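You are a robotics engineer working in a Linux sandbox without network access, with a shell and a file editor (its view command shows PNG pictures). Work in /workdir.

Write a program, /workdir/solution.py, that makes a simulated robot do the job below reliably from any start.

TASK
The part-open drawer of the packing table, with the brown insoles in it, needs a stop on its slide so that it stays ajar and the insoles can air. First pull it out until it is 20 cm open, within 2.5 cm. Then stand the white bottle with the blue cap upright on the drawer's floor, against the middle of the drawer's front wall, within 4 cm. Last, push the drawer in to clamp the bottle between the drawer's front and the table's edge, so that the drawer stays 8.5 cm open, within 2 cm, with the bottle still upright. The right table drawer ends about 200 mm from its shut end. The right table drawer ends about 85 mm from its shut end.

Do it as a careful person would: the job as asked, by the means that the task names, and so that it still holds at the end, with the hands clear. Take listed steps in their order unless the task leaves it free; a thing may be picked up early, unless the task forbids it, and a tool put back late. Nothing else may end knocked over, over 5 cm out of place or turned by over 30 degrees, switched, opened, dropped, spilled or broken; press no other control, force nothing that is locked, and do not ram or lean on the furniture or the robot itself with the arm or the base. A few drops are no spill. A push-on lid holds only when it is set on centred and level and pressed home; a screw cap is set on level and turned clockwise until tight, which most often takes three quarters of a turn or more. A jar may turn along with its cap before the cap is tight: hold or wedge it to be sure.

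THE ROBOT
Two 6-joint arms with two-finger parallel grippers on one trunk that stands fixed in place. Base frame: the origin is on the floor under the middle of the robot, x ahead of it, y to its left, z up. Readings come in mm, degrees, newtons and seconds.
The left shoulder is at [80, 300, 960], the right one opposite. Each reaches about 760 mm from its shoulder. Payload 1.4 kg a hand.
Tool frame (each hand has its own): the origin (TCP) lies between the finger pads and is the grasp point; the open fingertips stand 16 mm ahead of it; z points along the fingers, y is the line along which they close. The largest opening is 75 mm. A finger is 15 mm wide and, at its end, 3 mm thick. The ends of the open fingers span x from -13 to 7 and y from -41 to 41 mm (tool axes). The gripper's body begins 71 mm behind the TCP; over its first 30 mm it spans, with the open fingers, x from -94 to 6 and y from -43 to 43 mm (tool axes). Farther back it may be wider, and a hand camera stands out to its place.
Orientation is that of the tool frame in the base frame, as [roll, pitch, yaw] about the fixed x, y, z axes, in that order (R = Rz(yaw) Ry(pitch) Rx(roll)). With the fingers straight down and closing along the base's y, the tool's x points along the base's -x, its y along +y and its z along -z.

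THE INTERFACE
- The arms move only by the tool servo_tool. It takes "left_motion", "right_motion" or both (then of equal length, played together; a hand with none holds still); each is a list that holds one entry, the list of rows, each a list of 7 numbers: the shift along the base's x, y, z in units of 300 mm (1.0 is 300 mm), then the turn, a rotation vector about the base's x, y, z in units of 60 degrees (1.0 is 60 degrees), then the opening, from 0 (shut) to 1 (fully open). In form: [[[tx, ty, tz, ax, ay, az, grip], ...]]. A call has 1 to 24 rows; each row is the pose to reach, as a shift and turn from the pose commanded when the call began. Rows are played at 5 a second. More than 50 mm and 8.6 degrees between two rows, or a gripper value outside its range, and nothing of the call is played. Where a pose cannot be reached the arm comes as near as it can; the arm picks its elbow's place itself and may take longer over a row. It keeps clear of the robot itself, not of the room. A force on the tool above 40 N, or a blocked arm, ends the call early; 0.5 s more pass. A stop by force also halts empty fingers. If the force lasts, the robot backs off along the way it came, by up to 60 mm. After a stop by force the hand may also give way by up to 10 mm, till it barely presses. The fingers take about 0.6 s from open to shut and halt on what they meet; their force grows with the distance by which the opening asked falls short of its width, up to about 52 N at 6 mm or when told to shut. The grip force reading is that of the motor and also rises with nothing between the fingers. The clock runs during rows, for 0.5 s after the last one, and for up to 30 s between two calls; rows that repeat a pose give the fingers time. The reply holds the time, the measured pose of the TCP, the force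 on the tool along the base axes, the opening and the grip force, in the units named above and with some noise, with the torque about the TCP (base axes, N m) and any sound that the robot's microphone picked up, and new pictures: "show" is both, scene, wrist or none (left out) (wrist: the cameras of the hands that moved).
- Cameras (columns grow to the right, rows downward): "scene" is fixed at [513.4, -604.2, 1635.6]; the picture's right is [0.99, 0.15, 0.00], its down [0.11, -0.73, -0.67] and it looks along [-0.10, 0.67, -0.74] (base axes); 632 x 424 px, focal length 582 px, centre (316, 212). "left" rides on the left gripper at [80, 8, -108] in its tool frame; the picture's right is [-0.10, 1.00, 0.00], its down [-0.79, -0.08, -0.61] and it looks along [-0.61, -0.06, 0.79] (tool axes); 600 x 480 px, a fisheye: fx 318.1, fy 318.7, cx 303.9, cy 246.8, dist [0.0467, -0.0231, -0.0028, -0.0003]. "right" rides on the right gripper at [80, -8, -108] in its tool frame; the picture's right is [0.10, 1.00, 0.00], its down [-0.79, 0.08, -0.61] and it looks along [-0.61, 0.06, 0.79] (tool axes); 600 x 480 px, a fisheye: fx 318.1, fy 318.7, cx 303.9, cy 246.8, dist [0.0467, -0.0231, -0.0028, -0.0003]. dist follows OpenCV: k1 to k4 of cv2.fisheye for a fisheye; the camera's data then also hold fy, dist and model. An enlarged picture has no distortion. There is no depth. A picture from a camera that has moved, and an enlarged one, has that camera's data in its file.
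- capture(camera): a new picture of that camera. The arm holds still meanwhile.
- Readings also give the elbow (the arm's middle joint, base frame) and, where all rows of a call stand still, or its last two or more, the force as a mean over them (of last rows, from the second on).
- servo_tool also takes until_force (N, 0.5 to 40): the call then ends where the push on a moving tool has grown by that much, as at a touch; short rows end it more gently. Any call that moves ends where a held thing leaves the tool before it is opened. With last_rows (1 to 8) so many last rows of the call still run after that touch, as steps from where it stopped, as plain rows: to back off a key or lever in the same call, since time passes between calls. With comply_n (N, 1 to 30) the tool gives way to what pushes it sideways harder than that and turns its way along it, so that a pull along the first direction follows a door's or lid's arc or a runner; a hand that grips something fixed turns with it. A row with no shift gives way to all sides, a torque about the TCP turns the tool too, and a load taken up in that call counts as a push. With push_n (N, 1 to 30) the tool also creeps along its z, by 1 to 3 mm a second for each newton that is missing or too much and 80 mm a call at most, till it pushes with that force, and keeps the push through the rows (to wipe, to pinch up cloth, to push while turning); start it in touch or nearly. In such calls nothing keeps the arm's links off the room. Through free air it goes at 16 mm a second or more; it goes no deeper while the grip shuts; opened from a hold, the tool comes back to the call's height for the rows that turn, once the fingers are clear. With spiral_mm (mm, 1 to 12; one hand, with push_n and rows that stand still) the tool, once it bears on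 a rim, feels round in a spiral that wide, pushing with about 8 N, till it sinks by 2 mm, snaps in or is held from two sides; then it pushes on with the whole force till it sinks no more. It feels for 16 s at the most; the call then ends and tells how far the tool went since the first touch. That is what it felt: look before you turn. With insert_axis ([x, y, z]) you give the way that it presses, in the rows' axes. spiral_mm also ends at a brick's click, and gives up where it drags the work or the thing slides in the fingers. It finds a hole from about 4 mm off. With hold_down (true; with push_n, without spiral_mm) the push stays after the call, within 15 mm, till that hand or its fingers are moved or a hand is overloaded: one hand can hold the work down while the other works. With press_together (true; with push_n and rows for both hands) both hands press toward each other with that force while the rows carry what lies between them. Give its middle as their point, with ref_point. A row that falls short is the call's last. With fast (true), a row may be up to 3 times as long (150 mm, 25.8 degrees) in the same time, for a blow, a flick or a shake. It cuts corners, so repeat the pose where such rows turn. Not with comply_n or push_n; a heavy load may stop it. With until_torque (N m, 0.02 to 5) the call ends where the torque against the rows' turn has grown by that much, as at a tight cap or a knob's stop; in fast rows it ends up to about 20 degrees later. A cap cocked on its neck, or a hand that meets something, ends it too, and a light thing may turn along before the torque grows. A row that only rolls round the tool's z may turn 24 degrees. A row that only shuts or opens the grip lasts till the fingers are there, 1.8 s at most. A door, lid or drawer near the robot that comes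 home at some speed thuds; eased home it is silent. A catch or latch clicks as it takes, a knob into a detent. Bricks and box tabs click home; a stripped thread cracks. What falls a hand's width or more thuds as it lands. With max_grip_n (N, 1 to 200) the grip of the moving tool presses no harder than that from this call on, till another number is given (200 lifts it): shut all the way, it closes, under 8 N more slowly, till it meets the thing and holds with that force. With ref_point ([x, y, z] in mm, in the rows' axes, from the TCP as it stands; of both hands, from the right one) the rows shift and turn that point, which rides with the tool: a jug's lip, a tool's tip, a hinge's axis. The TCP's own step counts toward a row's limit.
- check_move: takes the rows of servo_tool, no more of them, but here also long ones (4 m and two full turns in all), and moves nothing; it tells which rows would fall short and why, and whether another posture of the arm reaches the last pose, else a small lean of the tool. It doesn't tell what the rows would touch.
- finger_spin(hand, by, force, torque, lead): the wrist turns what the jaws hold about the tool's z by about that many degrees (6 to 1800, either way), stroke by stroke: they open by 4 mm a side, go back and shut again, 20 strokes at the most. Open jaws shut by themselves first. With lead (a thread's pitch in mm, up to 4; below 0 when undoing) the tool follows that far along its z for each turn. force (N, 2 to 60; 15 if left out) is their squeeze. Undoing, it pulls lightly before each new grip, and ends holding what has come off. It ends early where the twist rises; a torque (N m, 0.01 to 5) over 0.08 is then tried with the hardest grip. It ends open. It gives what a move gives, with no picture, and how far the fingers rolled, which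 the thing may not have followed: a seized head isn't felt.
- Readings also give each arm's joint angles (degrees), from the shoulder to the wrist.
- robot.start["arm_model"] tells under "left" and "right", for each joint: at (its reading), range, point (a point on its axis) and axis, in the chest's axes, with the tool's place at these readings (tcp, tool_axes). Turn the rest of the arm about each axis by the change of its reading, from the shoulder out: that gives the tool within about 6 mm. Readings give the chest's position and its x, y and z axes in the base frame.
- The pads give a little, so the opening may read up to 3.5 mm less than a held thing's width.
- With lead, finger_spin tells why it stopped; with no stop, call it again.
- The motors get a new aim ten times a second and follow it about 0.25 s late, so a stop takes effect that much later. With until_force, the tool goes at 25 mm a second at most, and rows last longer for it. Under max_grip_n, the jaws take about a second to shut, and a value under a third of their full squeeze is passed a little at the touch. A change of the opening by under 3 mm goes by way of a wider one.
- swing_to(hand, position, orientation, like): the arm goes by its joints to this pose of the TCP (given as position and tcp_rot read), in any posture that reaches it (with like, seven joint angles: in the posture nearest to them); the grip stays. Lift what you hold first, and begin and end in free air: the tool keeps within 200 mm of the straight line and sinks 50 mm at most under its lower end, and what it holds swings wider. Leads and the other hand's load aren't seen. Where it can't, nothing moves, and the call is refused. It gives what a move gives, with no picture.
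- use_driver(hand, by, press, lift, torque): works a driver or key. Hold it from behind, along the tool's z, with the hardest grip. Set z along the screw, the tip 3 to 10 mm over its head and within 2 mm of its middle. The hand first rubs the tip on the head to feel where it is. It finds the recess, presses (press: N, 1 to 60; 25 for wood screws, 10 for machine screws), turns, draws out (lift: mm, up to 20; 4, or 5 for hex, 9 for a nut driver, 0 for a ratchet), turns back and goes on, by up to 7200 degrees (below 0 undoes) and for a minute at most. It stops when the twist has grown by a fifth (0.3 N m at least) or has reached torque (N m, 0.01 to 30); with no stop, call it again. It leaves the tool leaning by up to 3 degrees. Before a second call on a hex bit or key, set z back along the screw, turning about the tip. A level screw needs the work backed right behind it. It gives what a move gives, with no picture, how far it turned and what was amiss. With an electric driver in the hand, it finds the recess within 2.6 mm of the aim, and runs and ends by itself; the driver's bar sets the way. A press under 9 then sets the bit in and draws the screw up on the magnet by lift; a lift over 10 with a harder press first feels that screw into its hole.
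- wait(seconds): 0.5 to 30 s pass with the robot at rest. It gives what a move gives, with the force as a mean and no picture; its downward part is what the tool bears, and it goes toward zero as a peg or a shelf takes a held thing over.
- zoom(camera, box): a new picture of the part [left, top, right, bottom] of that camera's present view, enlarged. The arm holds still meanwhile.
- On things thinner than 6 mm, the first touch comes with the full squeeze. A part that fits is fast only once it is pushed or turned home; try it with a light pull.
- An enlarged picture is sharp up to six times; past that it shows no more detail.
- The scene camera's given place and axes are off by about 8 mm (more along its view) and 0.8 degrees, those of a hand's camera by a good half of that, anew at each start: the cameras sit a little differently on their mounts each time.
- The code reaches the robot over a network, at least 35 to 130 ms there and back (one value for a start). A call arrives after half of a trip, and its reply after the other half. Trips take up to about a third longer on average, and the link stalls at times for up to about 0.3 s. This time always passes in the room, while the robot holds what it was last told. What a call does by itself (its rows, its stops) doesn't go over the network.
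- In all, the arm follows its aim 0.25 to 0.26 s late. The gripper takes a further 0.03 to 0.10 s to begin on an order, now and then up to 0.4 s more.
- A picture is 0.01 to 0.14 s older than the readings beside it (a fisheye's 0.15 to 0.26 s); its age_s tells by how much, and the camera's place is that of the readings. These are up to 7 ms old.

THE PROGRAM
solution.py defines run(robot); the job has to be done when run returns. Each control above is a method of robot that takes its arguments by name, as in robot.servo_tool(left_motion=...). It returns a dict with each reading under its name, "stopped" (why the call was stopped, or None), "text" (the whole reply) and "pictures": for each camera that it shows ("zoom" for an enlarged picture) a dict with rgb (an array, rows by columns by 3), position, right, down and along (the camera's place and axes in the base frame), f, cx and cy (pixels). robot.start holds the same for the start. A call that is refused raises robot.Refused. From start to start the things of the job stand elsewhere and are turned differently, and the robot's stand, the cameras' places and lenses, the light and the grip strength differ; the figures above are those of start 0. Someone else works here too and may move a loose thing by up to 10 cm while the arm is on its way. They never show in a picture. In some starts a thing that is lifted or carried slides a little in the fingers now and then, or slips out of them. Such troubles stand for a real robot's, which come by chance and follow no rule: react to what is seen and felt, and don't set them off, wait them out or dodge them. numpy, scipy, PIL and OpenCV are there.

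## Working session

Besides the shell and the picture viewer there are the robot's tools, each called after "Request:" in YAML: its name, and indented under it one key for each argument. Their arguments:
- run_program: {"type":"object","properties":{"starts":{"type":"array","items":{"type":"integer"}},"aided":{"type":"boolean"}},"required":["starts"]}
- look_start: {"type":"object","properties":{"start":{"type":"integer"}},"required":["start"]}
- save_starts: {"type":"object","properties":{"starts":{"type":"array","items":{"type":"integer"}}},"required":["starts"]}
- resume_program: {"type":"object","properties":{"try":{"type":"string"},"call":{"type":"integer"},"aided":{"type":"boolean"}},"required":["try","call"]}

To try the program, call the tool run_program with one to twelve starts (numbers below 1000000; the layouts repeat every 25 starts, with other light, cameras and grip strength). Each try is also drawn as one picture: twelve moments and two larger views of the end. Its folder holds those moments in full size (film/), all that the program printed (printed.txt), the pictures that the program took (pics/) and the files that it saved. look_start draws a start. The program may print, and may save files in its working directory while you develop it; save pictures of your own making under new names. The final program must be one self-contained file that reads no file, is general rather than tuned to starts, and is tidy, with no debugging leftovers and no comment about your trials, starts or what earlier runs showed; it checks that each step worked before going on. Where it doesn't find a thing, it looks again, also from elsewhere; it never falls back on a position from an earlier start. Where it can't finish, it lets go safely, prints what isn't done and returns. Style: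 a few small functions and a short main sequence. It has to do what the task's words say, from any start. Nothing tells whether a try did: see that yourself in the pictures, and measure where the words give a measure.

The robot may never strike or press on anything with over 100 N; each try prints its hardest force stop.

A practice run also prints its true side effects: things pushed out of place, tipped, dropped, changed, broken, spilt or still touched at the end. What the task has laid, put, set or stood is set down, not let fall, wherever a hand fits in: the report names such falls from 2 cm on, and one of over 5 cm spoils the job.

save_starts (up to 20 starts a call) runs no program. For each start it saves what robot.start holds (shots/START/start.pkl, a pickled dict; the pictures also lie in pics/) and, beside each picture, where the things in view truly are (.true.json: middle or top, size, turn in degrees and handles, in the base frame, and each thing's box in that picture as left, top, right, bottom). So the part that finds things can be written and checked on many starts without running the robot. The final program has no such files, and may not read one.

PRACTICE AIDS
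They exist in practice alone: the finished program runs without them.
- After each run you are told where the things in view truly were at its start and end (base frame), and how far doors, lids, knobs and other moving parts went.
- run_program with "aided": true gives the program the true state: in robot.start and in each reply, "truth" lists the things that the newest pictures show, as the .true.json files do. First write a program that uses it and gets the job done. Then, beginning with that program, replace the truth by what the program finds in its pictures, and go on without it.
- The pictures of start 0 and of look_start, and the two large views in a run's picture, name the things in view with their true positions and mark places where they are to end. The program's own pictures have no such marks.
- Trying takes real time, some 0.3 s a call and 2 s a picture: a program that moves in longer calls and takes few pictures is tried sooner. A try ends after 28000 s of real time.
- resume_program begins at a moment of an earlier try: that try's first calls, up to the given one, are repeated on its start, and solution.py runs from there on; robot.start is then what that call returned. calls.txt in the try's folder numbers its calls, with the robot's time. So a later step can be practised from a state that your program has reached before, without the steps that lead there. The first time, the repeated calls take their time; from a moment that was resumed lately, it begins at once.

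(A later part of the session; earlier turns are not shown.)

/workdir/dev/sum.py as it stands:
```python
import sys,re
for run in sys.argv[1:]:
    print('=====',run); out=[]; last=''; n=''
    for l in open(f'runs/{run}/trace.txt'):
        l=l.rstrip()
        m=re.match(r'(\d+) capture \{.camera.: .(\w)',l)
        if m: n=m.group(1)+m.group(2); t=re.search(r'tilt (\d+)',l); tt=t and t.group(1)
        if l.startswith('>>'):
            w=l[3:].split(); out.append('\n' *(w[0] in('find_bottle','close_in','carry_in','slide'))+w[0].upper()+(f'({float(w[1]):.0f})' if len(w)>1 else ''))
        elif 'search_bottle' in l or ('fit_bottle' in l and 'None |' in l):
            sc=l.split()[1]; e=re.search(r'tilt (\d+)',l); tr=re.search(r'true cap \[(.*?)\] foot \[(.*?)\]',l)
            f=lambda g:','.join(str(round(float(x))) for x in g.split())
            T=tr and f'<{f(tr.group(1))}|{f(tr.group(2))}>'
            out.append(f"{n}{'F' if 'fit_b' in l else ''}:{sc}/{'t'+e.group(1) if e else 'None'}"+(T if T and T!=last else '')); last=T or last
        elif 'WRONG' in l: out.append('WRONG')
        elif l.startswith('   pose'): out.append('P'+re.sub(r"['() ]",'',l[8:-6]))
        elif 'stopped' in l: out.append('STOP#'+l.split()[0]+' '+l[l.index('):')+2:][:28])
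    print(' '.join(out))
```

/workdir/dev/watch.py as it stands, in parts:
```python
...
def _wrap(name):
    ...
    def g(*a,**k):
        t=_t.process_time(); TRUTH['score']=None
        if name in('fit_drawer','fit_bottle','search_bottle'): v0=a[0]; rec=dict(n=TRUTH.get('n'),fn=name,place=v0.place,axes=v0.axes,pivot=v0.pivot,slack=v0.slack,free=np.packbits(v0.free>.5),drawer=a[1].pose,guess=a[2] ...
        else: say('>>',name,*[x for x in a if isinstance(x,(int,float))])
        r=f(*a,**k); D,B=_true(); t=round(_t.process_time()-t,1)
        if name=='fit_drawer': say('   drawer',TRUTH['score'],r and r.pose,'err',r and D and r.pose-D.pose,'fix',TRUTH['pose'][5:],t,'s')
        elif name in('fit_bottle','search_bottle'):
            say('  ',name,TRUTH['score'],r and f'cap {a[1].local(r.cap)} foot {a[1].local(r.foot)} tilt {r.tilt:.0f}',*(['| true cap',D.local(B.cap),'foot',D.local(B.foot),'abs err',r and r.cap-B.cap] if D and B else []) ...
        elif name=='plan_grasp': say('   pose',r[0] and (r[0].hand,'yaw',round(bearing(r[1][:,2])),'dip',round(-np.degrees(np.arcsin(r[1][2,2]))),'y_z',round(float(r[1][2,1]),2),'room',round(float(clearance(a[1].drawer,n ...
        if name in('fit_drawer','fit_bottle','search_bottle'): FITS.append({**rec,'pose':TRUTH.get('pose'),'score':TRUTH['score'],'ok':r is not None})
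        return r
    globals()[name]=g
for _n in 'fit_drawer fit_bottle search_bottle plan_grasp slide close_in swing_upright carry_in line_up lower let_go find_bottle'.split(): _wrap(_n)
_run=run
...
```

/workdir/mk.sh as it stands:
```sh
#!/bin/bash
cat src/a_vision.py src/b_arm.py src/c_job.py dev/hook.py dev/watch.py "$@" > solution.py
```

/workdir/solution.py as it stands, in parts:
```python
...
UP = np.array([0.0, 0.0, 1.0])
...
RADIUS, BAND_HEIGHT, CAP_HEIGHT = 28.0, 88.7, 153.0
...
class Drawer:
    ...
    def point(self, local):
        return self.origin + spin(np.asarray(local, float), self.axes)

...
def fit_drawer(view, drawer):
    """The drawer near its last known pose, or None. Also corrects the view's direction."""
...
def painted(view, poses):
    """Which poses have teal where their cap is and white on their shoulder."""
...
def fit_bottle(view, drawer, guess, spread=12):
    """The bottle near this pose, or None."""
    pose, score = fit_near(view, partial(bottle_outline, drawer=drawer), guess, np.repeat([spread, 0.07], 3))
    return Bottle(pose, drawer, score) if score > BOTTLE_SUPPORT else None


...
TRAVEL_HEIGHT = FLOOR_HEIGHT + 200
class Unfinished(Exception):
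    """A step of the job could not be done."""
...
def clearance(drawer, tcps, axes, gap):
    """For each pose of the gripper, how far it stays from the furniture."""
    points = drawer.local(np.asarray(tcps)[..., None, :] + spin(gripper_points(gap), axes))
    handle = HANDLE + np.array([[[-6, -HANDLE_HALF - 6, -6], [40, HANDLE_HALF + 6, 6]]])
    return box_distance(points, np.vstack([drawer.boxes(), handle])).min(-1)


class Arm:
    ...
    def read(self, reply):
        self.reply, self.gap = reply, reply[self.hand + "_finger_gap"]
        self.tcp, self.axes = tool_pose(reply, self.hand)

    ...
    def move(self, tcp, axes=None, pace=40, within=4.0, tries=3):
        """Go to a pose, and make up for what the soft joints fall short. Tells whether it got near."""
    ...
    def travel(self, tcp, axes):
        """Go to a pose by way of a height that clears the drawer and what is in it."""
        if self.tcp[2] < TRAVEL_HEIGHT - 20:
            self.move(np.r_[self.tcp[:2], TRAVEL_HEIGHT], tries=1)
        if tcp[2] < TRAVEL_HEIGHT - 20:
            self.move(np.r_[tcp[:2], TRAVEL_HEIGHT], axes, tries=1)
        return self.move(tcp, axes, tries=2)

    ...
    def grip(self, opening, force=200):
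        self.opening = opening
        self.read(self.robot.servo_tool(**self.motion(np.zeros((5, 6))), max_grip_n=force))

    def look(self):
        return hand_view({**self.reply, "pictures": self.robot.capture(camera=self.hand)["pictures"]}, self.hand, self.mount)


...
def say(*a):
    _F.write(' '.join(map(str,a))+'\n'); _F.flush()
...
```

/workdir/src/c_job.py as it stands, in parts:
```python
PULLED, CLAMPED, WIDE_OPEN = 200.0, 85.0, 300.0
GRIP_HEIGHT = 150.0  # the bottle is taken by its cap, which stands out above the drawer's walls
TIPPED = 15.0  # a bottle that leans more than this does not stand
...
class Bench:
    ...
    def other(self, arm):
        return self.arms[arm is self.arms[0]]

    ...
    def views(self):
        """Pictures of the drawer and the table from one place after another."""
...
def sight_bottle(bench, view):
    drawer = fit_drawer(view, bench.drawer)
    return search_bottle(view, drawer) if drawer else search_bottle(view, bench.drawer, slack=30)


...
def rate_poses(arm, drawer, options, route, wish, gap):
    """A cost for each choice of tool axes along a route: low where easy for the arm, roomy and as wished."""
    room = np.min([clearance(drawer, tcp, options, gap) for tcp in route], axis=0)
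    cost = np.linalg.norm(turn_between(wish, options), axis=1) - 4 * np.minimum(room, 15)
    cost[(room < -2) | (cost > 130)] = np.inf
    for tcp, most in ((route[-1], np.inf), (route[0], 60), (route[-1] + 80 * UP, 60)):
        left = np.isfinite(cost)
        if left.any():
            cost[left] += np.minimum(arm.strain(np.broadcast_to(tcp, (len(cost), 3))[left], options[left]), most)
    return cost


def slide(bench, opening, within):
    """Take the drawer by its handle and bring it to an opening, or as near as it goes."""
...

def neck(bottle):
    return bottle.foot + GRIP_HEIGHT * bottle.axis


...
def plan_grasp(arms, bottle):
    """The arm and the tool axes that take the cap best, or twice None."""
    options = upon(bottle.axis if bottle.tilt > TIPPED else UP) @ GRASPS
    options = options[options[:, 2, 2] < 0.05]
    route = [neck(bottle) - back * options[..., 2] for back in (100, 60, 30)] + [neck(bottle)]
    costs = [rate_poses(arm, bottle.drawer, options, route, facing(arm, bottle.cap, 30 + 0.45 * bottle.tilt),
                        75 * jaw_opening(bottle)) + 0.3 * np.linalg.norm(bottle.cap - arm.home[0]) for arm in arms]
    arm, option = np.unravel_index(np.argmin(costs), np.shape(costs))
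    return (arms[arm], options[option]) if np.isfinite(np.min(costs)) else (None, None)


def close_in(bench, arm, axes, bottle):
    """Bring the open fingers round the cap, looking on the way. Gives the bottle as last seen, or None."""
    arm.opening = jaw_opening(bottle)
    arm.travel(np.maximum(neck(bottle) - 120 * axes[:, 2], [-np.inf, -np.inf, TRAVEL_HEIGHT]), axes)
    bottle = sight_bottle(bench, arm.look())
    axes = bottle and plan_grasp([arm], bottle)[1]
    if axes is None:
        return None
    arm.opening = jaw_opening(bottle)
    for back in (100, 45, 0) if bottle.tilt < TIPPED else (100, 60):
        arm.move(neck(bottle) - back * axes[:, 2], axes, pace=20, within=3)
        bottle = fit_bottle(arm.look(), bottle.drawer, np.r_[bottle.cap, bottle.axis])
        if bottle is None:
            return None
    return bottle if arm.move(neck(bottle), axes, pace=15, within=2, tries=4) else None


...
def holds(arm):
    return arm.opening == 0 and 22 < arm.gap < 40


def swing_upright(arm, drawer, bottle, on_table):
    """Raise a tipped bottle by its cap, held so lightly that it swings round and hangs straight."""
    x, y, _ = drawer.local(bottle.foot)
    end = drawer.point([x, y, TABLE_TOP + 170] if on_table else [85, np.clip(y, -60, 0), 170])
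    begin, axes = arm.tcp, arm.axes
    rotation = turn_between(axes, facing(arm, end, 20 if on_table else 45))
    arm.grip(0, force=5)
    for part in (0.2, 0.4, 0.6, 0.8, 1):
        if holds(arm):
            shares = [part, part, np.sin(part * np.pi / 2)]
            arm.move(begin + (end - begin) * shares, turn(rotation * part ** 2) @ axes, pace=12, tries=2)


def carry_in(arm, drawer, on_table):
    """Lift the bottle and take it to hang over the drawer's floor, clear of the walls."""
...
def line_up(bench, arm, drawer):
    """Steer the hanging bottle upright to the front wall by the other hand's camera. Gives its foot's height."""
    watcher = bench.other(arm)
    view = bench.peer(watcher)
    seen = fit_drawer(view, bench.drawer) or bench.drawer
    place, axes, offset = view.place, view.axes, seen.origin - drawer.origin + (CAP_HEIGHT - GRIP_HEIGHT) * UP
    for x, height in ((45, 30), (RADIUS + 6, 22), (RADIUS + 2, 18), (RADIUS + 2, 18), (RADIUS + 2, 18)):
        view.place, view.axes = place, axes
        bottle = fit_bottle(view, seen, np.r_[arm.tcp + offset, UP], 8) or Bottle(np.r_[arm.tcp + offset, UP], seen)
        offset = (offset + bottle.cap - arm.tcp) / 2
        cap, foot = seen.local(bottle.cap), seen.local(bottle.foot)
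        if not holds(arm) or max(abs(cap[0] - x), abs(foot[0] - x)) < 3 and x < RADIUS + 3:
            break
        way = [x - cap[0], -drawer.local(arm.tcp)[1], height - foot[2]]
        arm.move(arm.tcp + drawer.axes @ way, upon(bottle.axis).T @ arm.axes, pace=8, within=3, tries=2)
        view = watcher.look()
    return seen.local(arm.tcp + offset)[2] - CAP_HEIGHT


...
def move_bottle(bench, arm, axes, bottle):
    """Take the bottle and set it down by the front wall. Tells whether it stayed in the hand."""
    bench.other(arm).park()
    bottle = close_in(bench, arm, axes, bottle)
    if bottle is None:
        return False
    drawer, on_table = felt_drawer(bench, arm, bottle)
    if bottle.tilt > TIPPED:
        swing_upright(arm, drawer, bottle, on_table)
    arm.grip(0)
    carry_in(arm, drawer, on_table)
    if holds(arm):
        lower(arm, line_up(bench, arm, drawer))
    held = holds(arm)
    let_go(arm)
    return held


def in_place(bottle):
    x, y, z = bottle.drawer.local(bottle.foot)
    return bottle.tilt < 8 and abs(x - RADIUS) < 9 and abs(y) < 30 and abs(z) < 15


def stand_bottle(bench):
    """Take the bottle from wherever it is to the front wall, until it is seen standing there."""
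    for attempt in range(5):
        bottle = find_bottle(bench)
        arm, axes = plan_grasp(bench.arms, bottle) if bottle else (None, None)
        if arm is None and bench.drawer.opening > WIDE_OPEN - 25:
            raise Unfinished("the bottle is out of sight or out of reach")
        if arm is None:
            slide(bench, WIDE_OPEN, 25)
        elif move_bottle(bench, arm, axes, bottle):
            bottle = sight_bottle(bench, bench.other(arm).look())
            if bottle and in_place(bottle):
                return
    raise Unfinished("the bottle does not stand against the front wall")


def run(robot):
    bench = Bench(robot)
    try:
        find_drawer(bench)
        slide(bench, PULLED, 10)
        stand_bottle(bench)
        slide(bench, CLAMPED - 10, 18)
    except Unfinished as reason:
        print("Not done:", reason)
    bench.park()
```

View /workdir/runs/018_start0/film.png

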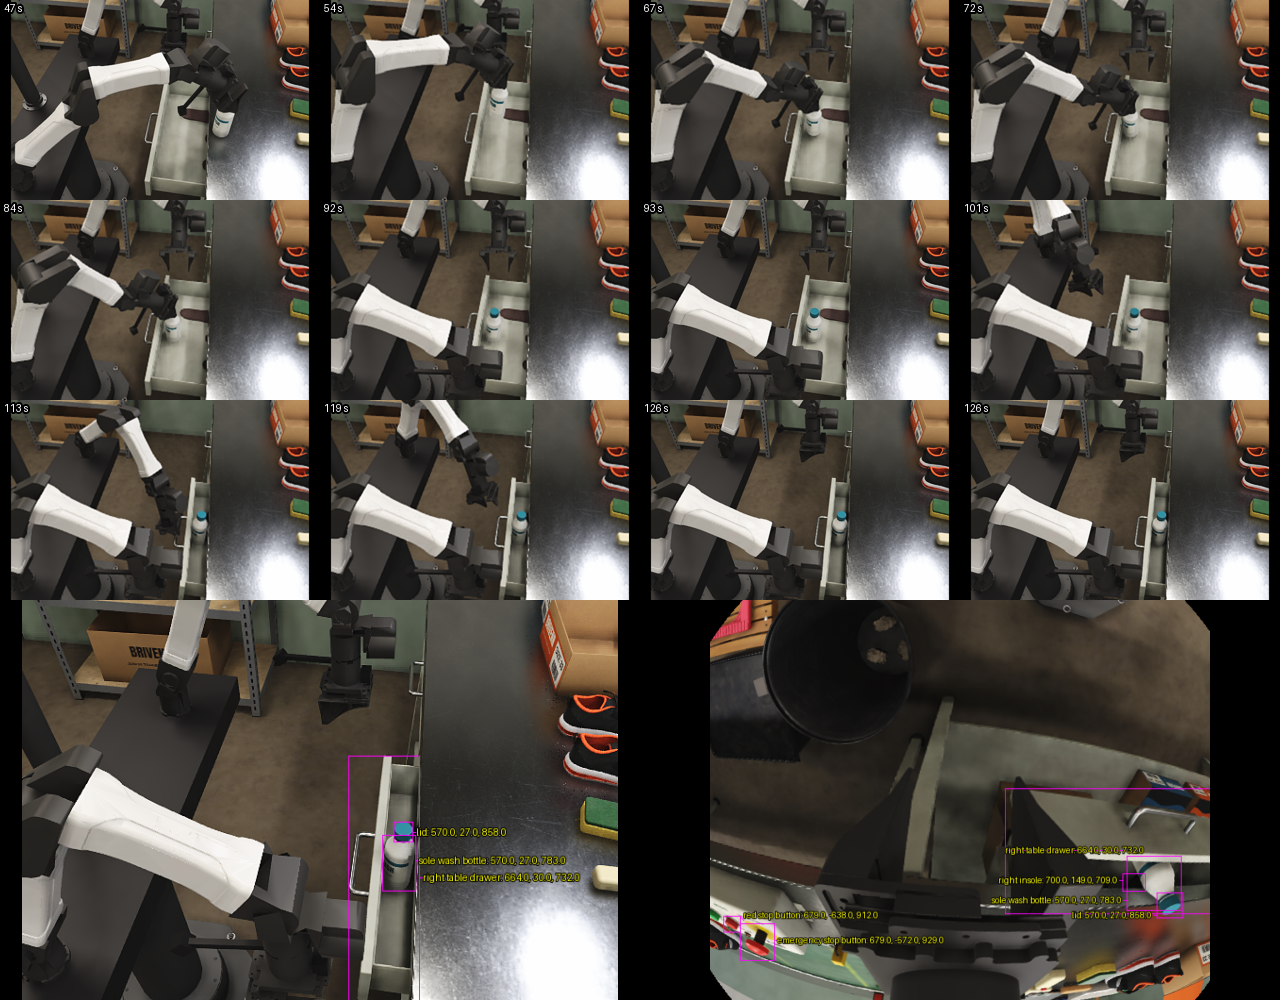

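```bash
cd /workdir; python dev/sum.py 017_start4 017_start6 016_start15 | cut -c1-420; grep -n -B4 -A2 "left the tool\|lost\|slip" runs/016_start15/trace.txt runs/017_start4/trace.txt runs/017_start6/trace.txt | cut -c1-260 | head -60
```

```text
===== 017_start4

SLIDE(200) 20s:0.68/t1<236,-60,289|236,-60,136> 22r:0.71/t0 25r:0.72/t2 29l:None/None 32l:0.64/t7 PLAN_GRASP Pright,yaw,20,dip,20,y_z,0.0,room,101 
CLOSE_IN 37r:0.68/t2 PLAN_GRASP Pright,yaw,20,dip,20,y_z,0.0,room,115 DROP(1) LET_GO 56s:0.61/t91<86,-190,28|82,-37,28> 58r:0.74/t90 61r:0.37/None 66l:0.5/t90 69l:0.4/t31 WRONG PLAN_GRASP Pright,yaw,93,dip,80,y_z,0.01,room,17 
CLOSE_IN 74r:0.72/t91 PLAN_GRASP Pright,yaw,94,dip,79,y_z,0.01,room,14 SWING_UPRIGHT STOP#90  the held thing left the too 
CARRY_IN LET_GO 96s:0.5/t5<88,-39,153|88,-39,0> 98r:0.52/t0 101r:0.7/t1 106l:0.57/t1 109l:0.61/t2 PLAN_GRASP Pright,yaw,30,dip,30,y_z,0.0,room,16 
CLOSE_IN 114r:0.6/t0 PLAN_GRASP Pright,yaw,30,dip,30,y_z,0.0,room,17 
CARRY_IN STOP#129  the held thing left the too LET_GO 134s:0.53/t1<79,-12,153|79,-12,0> 137r:0.47/t2 140r:0.66/t0 145l:0.56/t1 148l:0.65/t2 PLAN_GRASP Pleft,yaw,-30,dip,30,y_z,0.0,room,20 
CLOSE_IN 153l:0.62/t9 PLAN_GRASP Pleft,yaw,-30,dip,40,y_z,0.0,room,37 
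CARRY_IN LINE_UP LOWER(18) LET_GO 185r:0.48/t11<42,1,153|42,1,0> 188s:0.58/t2 192r:0.49/t2 195r:0.61/t1 200l:0.58/t1 203l:0.54/t1 PLAN_GRASP Pleft,yaw,-30,dip,30,y_z,0.0,room,44 
CLOSE_IN 207l:0.64/t8 PLAN_GRASP Pleft,yaw,-30,dip,30,y_z,0.0,room,42 
CARRY_IN LINE_UP LOWER(21) LET_GO 245r:0.44/t8<40,0,153|40,0,0>
===== 017_start6

SLIDE(200) 19s:0.74/t0<243,-61,289|243,-61,136> 21r:0.71/t0 24r:0.66/t3 29l:None/None 32l:0.61/t4 PLAN_GRASP Pright,yaw,20,dip,10,y_z,0.0,room,81 
CLOSE_IN 36r:0.66/t3 PLAN_GRASP Pright,yaw,20,dip,20,y_z,0.0,room,111 DROP(1) LET_GO 55s:0.62/t90<78,-181,28|80,-28,28> 57r:0.65/t91 60r:0.35/None 65l:0.26/None 68l:0.48/t81 PLAN_GRASP Pright,yaw,78,dip,89,y_z,-0.0,room,12 
CLOSE_IN 73r:0.64/t91 PLAN_GRASP Pright,yaw,50,dip,89,y_z,-0.01,room,14 SWING_UPRIGHT STOP#82  the held thing left the too STOP#83  the held thing left the too 
CARRY_IN LET_GO 91s:0.52/t80<65,-155,28|71,-2,28> WRONG 94r:0.66/t91 97r:0.35/None 102l:0.26/None 105l:0.33/None PLAN_GRASP Pright,yaw,25,dip,87,y_z,-0.05,room,10 
CLOSE_IN 110r:0.65/t91 PLAN_GRASP Pright,yaw,27,dip,87,y_z,-0.04,room,9 SWING_UPRIGHT 
CARRY_IN STOP#120  the held thing left the too LET_GO 125s:0.61/t89<65,-162,28|63,-9,28> 129r:0.59/t91 132r:0.35/None 137l:0.24/None 140l:0.33/None PLAN_GRASP Pright,yaw,-157,dip,88,y_z,0.03,room,9 
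CLOSE_IN 145r:0.63/t92 PLAN_GRASP Pright,yaw,118,dip,88,y_z,0.02,room,9 SWING_UPRIGHT 
CARRY_IN STOP#159  the held thing left the too LET_GO 164s:0.61/t89<58,-165,28|44,-13,28> 168r:0.59/t92 171r:0.34/None 176l:0.27/None 179l:0.3/None PLAN_GRASP Pright,yaw,130,dip,79,y_z,0.11,room,6 
CLOSE_IN 184r:0.64/t91 PLAN_GRASP Pright,yaw,121,dip,77,y_z,0.1,room,9 SWING_UPRIGHT 
CARRY_IN LINE_UP 213lF:0.36/None<22,-4,161|42,-20,10> LOWER(13) LET_GO 221l:0.59/t3<47,-17,153|47,-17,0>
===== 016_start15

SLIDE(200) 
FIND_BOTTLE 19s:0.65/t0<242,-47,289|242,-47,136> PLAN_GRASP Pright,yaw,20,dip,20,y_z,0.0,room,106 
CLOSE_IN 22r:0.64/t2 PLAN_GRASP Pright,yaw,20,dip,20,y_z,0.0,room,89 
CARRY_IN LINE_UP LOWER(17) LET_GO 58l:0.52/t2<40,-1,153|40,-1,0> 
FIND_BOTTLE 61s:0.53/t1 65r:0.56/t1 PLAN_GRASP Pleft,yaw,-30,dip,30,y_z,0.0,room,47 
CLOSE_IN 68l:0.61/t7 PLAN_GRASP Pleft,yaw,-30,dip,30,y_z,0.0,room,42 
CARRY_IN LINE_UP LOWER(26) LET_GO 107r:0.58/t1<53,-7,153|53,-7,0> 
FIND_BOTTLE 110s:0.6/t32 PLAN_GRASP Pright,yaw,38,dip,42,y_z,-0.06,room,45 
CLOSE_IN 112r:0.69/t0 PLAN_GRASP Pright,yaw,40,dip,30,y_z,0.0,room,25 
CARRY_IN STOP#125  the held thing left the too LET_GO 
FIND_BOTTLE 130s:0.59/t2<67,20,153|67,20,0> PLAN_GRASP Pleft,yaw,-30,dip,30,y_z,0.0,room,25 
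CLOSE_IN 132l:0.59/t0 PLAN_GRASP Pleft,yaw,-30,dip,30,y_z,0.0,room,23 
CARRY_IN LINE_UP LOWER(23) LET_GO 170r:0.57/t2<49,-4,153|49,-4,0> 
FIND_BOTTLE 173s:0.57/t10 PLAN_GRASP Pleft,yaw,-30,dip,30,y_z,0.0,room,39 
CLOSE_IN 175l:0.57/t9 PLAN_GRASP Pleft,yaw,-30,dip,30,y_z,0.0,room,31 
CARRY_IN LET_GO
runs/016_start15/trace.txt-191->> carry_in
runs/016_start15/trace.txt-192-122 R t 202.6 3 d [ 0.   0.  34.8] [0. 0. 0.] -> [420.1, 10.5, 855.9] [-179.9, 55.4, -139.7] F [0.4, 0.0, -5.5] gap 30.5 53.6 
runs/016_start15/trace.txt-193-123 R t 203.9 3 d [10.2  9.4 28.1] [ 3.1 -3.6 -0. ] -> [431.5, 19.8, 881.4] [179.7, 59.5, -140.1] F [-0.3, 0.5, -1.7] gap 30.5 54.2 
runs/016_start15/trace.txt-194-124 R t 204.9 2 d [ 8.6 10.2 12.6] [ 0.3 -0.6  0. ] -> [446.7, 35.6, 910.4] [-179.9, 63.3, -139.8] F [0.5, -0.8, -0.9] gap 0.0 39.9 
runs/016_start15/trace.txt:195:125 R t 205.8 2 d [ -6.6  -5.6 -16.4] [-2.   2.5  0.1] -> [447.4, 35.6, 910.8] [-180.0, 63.5, -139.9] F [0.8, 0.2, -0.6] gap 0.0 39.6 stopped in row 2 (right hand): the held thing left the tool; the commanded pose is now the meas
runs/016_start15/trace.txt-196->> let_go
runs/016_start15/trace.txt-197-126 R t 207.9 5 d [0. 0. 0.] [0. 0. 0.] -> [447.7, 35.2, 910.8] [-180.0, 63.5, -139.9] F [0.2, 0.1, 0.2] gap 67.2 0.1 
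--
runs/017_start4/trace.txt-137-86 R t 158.8 6 d [ 0.8 31.  43.8] [ 3.9 -3.  -7.1] -> [510.1, -93.7, 819.3] [-177.7, 15.6, -98.0] F [-3.1, -1.4, -3.0] gap 30.7 4.8 
runs/017_start4/trace.txt-138-87 R t 160.4 5 d [-0.8 29.6 32.8] [  6.5  -3.5 -11.7] -> [512.0, -61.7, 852.8] [-175.4, 22.4, -108.9] F [6.1, 2.5, -1.5] gap 30.7 4.8 
runs/017_start4/trace.txt-139-88 R t 161.7 4 d [-3.8 27.7 19.7] [  9.1  -4.9 -16.4] -> [503.3, -35.5, 865.8] [-175.4, 31.0, -125.8] F [5.7, 2.0, -2.6] gap 30.7 5.0 
runs/017_start4/trace.txt-140-89 R t 162.7 2 d [4.9 1.5 6.7] [ 1.3 -1.2  0.4] -> [506.9, -35.1, 871.3] [-174.7, 32.4, -125.5] F [1.0, 0.9, -3.5] gap 30.7 4.8 
runs/017_start4/trace.txt:141:90 R t 165.2 5 d [ 0.3 31.3  8.3] [ 11.6  -6.5 -20.6] -> [517.3, 1.1, 893.9] [-178.1, 48.1, -148.2] F [-1.1, -1.1, -1.3] gap 12.6 0.1 stopped in row 5 (right hand): the held thing left the tool; the commanded pose is now the measu
runs/017_start4/trace.txt-142-91 R t 166.7 5 d [0. 0. 0.] [0. 0. 0.] -> [517.5, 0.8, 893.9] [-178.1, 48.1, -148.2] F [-0.4, 0.2, 0.2] gap 0.0 45.2 
runs/017_start4/trace.txt-143->> carry_in
--
runs/017_start4/trace.txt-199-126 R t 230.2 5 d [0. 0. 0.] [0. 0. 0.] -> [512.4, -6.1, 861.4] [179.9, 60.2, -150.0] F [0.2, -0.9, 1.8] gap 30.0 59.4 
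runs/017_start4/trace.txt-200->> carry_in
runs/017_start4/trace.txt-201-127 R t 231.4 3 d [ 0.   0.  35.2] [0. 0. 0.] -> [499.3, -14.3, 863.3] [-179.5, 55.3, -149.4] F [0.9, -0.5, -5.7] gap 30.0 58.5 
runs/017_start4/trace.txt-202-128 R t 232.6 3 d [13.1  8.2 33.3] [ 2.7 -4.1 -0.1] -> [513.8, -4.5, 896.2] [-179.9, 59.7, -149.8] F [0.5, -0.9, -5.0] gap 30.0 59.2 
runs/017_start4/trace.txt:203:129 R t 234.6 4 d [-21.3  33.7  10.4] [ 0.4 -0.4  5. ] -> [504.1, 33.8, 927.2] [179.0, 63.8, -146.4] F [0.2, -0.1, 0.0] gap 0.0 41.2 stopped in row 4 (right hand): the held thing left the tool; the commanded pose is now the measur
runs/017_start4/trace.txt-204->> let_go
runs/017_start4/trace.txt-205-130 R t 236.6 5 d [0. 0. 0.] [0. 0. 0.] -> [504.7, 34.3, 928.3] [178.9, 64.2, -146.4] F [2.0, 1.6, 0.0] gap 67.0 0.0 
--
runs/017_start6/trace.txt-129-   fit_bottle 0.67 cap [  76.3 -178.7   29.6] foot [ 83.  -26.1  38.8] tilt 93 | true cap [  78. -181.   28.] foot [ 80. -28.  28.] abs err [-1.7  4.   0.2] 1.0 s
runs/017_start6/trace.txt-130-80 R t 147.2 5 d [  0.7  -1.3 -59.5] [-0.   0.   0.1] -> [499.2, -142.5, 732.7] [-179.5, 0.6, -90.7] F [1.4, 0.6, 0.1] gap 47.0 0.1 
runs/017_start6/trace.txt-131->> swing_upright
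runs/017_start6/trace.txt-132-81 R t 149.4 5 d [0. 0. 0.] [0. 0. 0.] -> [498.9, -144.0, 732.8] [-179.6, 0.0, -90.6] F [0.1, -0.4, 2.3] gap 37.0 9.1 
runs/017_start6/trace.txt:133:82 R t 150.6 6 d [ 1.9 31.1 46.6] [ 2.2 -1.  -2.3] -> [495.4, -140.2, 738.3] [179.7, -0.1, -91.4] F [1.3, 0.5, 0.5] gap 33.8 7.4 stopped in row 4 (right hand): the held thing left the tool; the commanded pose is now the measured o
runs/017_start6/trace.txt:134:83 R t 152.7 10 d [ 7.1 56.9 83.2] [ 7.1 -4.5 -8.1] -> [497.7, -106.3, 786.6] [-178.4, 4.3, -96.9] F [0.9, 0.5, 0.4] gap 23.4 0.0 stopped in row 8 (right hand): the held thing left the tool; the commanded pose is now the measured 
runs/017_start6/trace.txt-135-84 R t 155.0 9 d [ 6.4 52.6 68.4] [ 10.7  -6.9 -13.6] -> [500.1, -57.2, 841.1] [-175.1, 14.6, -109.4] F [2.6, 0.6, -1.1] gap 0.0 2.7 
runs/017_start6/trace.txt-136-85 R t 156.2 3 d [ 4.   3.5 13.9] [ 1.3 -1.5 -0.7] -> [504.8, -53.7, 856.7] [-173.9, 16.7, -109.8] F [5.2, 2.4, -0.2] gap 0.0 2.5 
--
runs/017_start6/trace.txt-194->> swing_upright
runs/017_start6/trace.txt-195-118 R t 215.5 5 d [0. 0. 0.] [0. 0. 0.] -> [487.5, -115.0, 730.0] [-177.2, 1.4, -92.6] F [2.1, 0.3, 1.2] gap 41.4 4.4 
runs/017_start6/trace.txt-196-119 R t 217.0 5 d [0. 0. 0.] [0. 0. 0.] -> [490.6, -115.8, 732.7] [-176.6, 1.4, -92.8] F [-1.6, -1.4, 2.6] gap 30.8 57.1 
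runs/017_start6/trace.txt-197->> carry_in
runs/017_start6/trace.txt:198:120 R t 219.7 10 d [  0.    0.  164.5] [0. 0. 0.] -> [484.8, -119.0, 875.0] [-178.4, 0.5, -92.8] F [1.5, 0.9, 0.2] gap 0.0 29.3 stopped in row 10 (right hand): the held thing left the tool; the commanded pose is now the measured o
runs/017_start6/trace.txt-199->> let_go
runs/017_start6/trace.txt-200-121 R t 221.7 5 d [0. 0. 0.] [0. 0. 0.] -> [484.1, -119.2, 873.2] [-178.5, 0.4, -92.8] F [2.4, 0.4, 0.0] gap 67.3 0.0 
--
runs/017_start6/trace.txt-258->> swing_upright
runs/017_start6/trace.txt-259-157 R t 283.3 5 d [0. 0. 0.] [0. 0. 0.] -> [484.0, -125.5, 728.4] [178.3, 1.9, -88.9] F [1.1, -0.1, -0.1] gap 40.9 5.2 
runs/017_start6/trace.txt-260-158 R t 284.9 5 d [0. 0. 0.] [0. 0. 0.] -> [484.6, -126.2, 732.5] [178.6, 1.4, -88.8] F [1.2, -0.3, 0.2] gap 30.7 55.2 
runs/017_start6/trace.txt-261->> carry_in
runs/017_start6/trace.txt:262:159 R t 287.4 10 d [  0.    0.  162.5] [0. 0. 0.] -> [483.6, -126.9, 861.3] [178.0, 1.3, -88.9] F [-5.1, -2.5, -2.4] gap 0.0 43.2 stopped in row 10 (right hand): the held thing left the tool; the commanded pose is now the measured
runs/017_start6/trace.txt-263->> let_go
runs/017_start6/trace.txt-264-160 R t 289.3 5 d [0. 0. 0.] [0. 0. 0.] -> [484.0, -126.9, 863.6] [178.1, 1.3, -88.9] F [-1.7, -1.1, -0.8] gap 67.2 0.0 
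```

```bash
cd /workdir; python - <<'EOF'
import re
p='src/c_job.py'; s=open(p).read()
def rep(a,b,c=1):
    global s
    assert s.count(a)>=1,a
    s=s.replace(a,b)
rep('''def neck(bottle):
    return bottle.foot + GRIP_HEIGHT * bottle.axis
''','''def pinch(bottle, axes, back=0):
    """Where the tool has the cap in the middle of its pads, or so far back from there."""
    return bottle.cap + 3.5 * axes[..., 0] - back * axes[..., 2]
''')
rep('''    options = options[options[:, 2, 2] < 0.05]
    route = [neck(bottle) - back * options[..., 2] for back in (100, 60, 30)] + [neck(bottle)]
''','''    options = options[(options[:, 2, 2] < 0.05) & (np.abs(options[:, 2, 1]) < 0.55)]
    route = [pinch(bottle, options, back) for back in (100, 60, 30, 0)]
''')
rep('''    cost[(room < -2) | (cost > 130)] = np.inf''','''    cost[(room < -8) | (cost > 160)] = np.inf''')
rep('''    arm.travel(np.maximum(neck(bottle) - 120 * axes[:, 2], [-np.inf, -np.inf, TRAVEL_HEIGHT]), axes)''','''    arm.travel(np.maximum(pinch(bottle, axes, 120), [-np.inf, -np.inf, TRAVEL_HEIGHT]), axes)''')
rep('''        arm.move(neck(bottle) - back * axes[:, 2], axes, pace=20, within=3)
        bottle = fit_bottle(arm.look(), bottle.drawer, np.r_[bottle.cap, bottle.axis])
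        if bottle is None:
            return None
    return bottle if arm.move(neck(bottle), axes, pace=15, within=2, tries=4) else None
''','''        arm.move(pinch(bottle, axes, back), axes, pace=20, within=3)
        seen = fit_bottle(arm.look(), bottle.drawer, np.r_[bottle.cap, bottle.axis])
        if seen is None and bottle.tilt < TIPPED:
            return None
        bottle = seen or bottle
    return bottle if arm.move(pinch(bottle, axes), axes, pace=15, within=2, tries=4) else None
''')
rep('''    return arm.opening == 0 and 22 < arm.gap < 40''','''    return arm.opening == 0 and 22 < arm.gap < 36''')
rep('''    arm.grip(0, force=5)
    for part in''','''    arm.grip(0, force=5)
    for part in''')
rep('''    if bottle.tilt > TIPPED:
        swing_upright(arm, drawer, bottle, on_table)
    arm.grip(0)
    carry_in(arm, drawer, on_table)
''','''    if bottle.tilt > TIPPED:
        swing_upright(arm, drawer, bottle, on_table)
    if bottle.tilt <= TIPPED or holds(arm):
        arm.grip(0)
    carry_in(arm, drawer, on_table)
''')
rep('''((45, 30), (RADIUS + 6, 22), (RADIUS + 2, 18), (RADIUS + 2, 18), (RADIUS + 2, 18))''','''((45, 30), (RADIUS + 5, 22), (RADIUS, 18), (RADIUS, 18))''')
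rep('''    return bottle.tilt < 8 and abs(x - RADIUS) < 9 and abs(y) < 30 and abs(z) < 15
''','''    return bottle.tilt < 10 and x < RADIUS + 20 and abs(y) < 28 and abs(z) < 15


def stands(bench, view):
    """Whether the view shows the bottle standing against the middle of the front wall."""
    drawer = fit_drawer(view, bench.drawer)
    bottle = drawer and fit_bottle(view, drawer, np.r_[drawer.point([RADIUS + 5, 0, CAP_HEIGHT]), UP], 8)
    return bool(bottle) and in_place(bottle) and painted(view, np.r_[bottle.cap, bottle.axis][None])[0]
''')
rep('''        elif move_bottle(bench, arm, axes, bottle):
            bottle = sight_bottle(bench, bench.other(arm).look())
            if bottle and in_place(bottle):
                return
''','''        elif move_bottle(bench, arm, axes, bottle) and stands(bench, bench.other(arm).look()):
            return
''')
rep('''        slide(bench, CLAMPED - 10, 18)
''','''        slide(bench, CLAMPED - 10, 18)
        if not any(stands(bench, view) for view in bench.views()):
            raise Unfinished("the bottle is not clamped upright")
''')
open(p,'w').write(s)
p='dev/watch.py'; s=open(p).read()
rep("clearance(a[1].drawer,neck(a[1]),r[1]","clearance(a[1].drawer,pinch(a[1],r[1]),r[1]")
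rep("let_go find_bottle'","let_go find_bottle stands'")
rep("        if name in('fit_drawer','fit_bottle','search_bottle'): FITS","        elif name=='stands': say('>>','yes' if r else 'no')\n        if name in('fit_drawer','fit_bottle','search_bottle'): FITS")
open(p,'w').write(s)
EOF
./mk.sh; python -c "import ast;ast.parse(open('solution.py').read())"; nproc
```

```text
2
```

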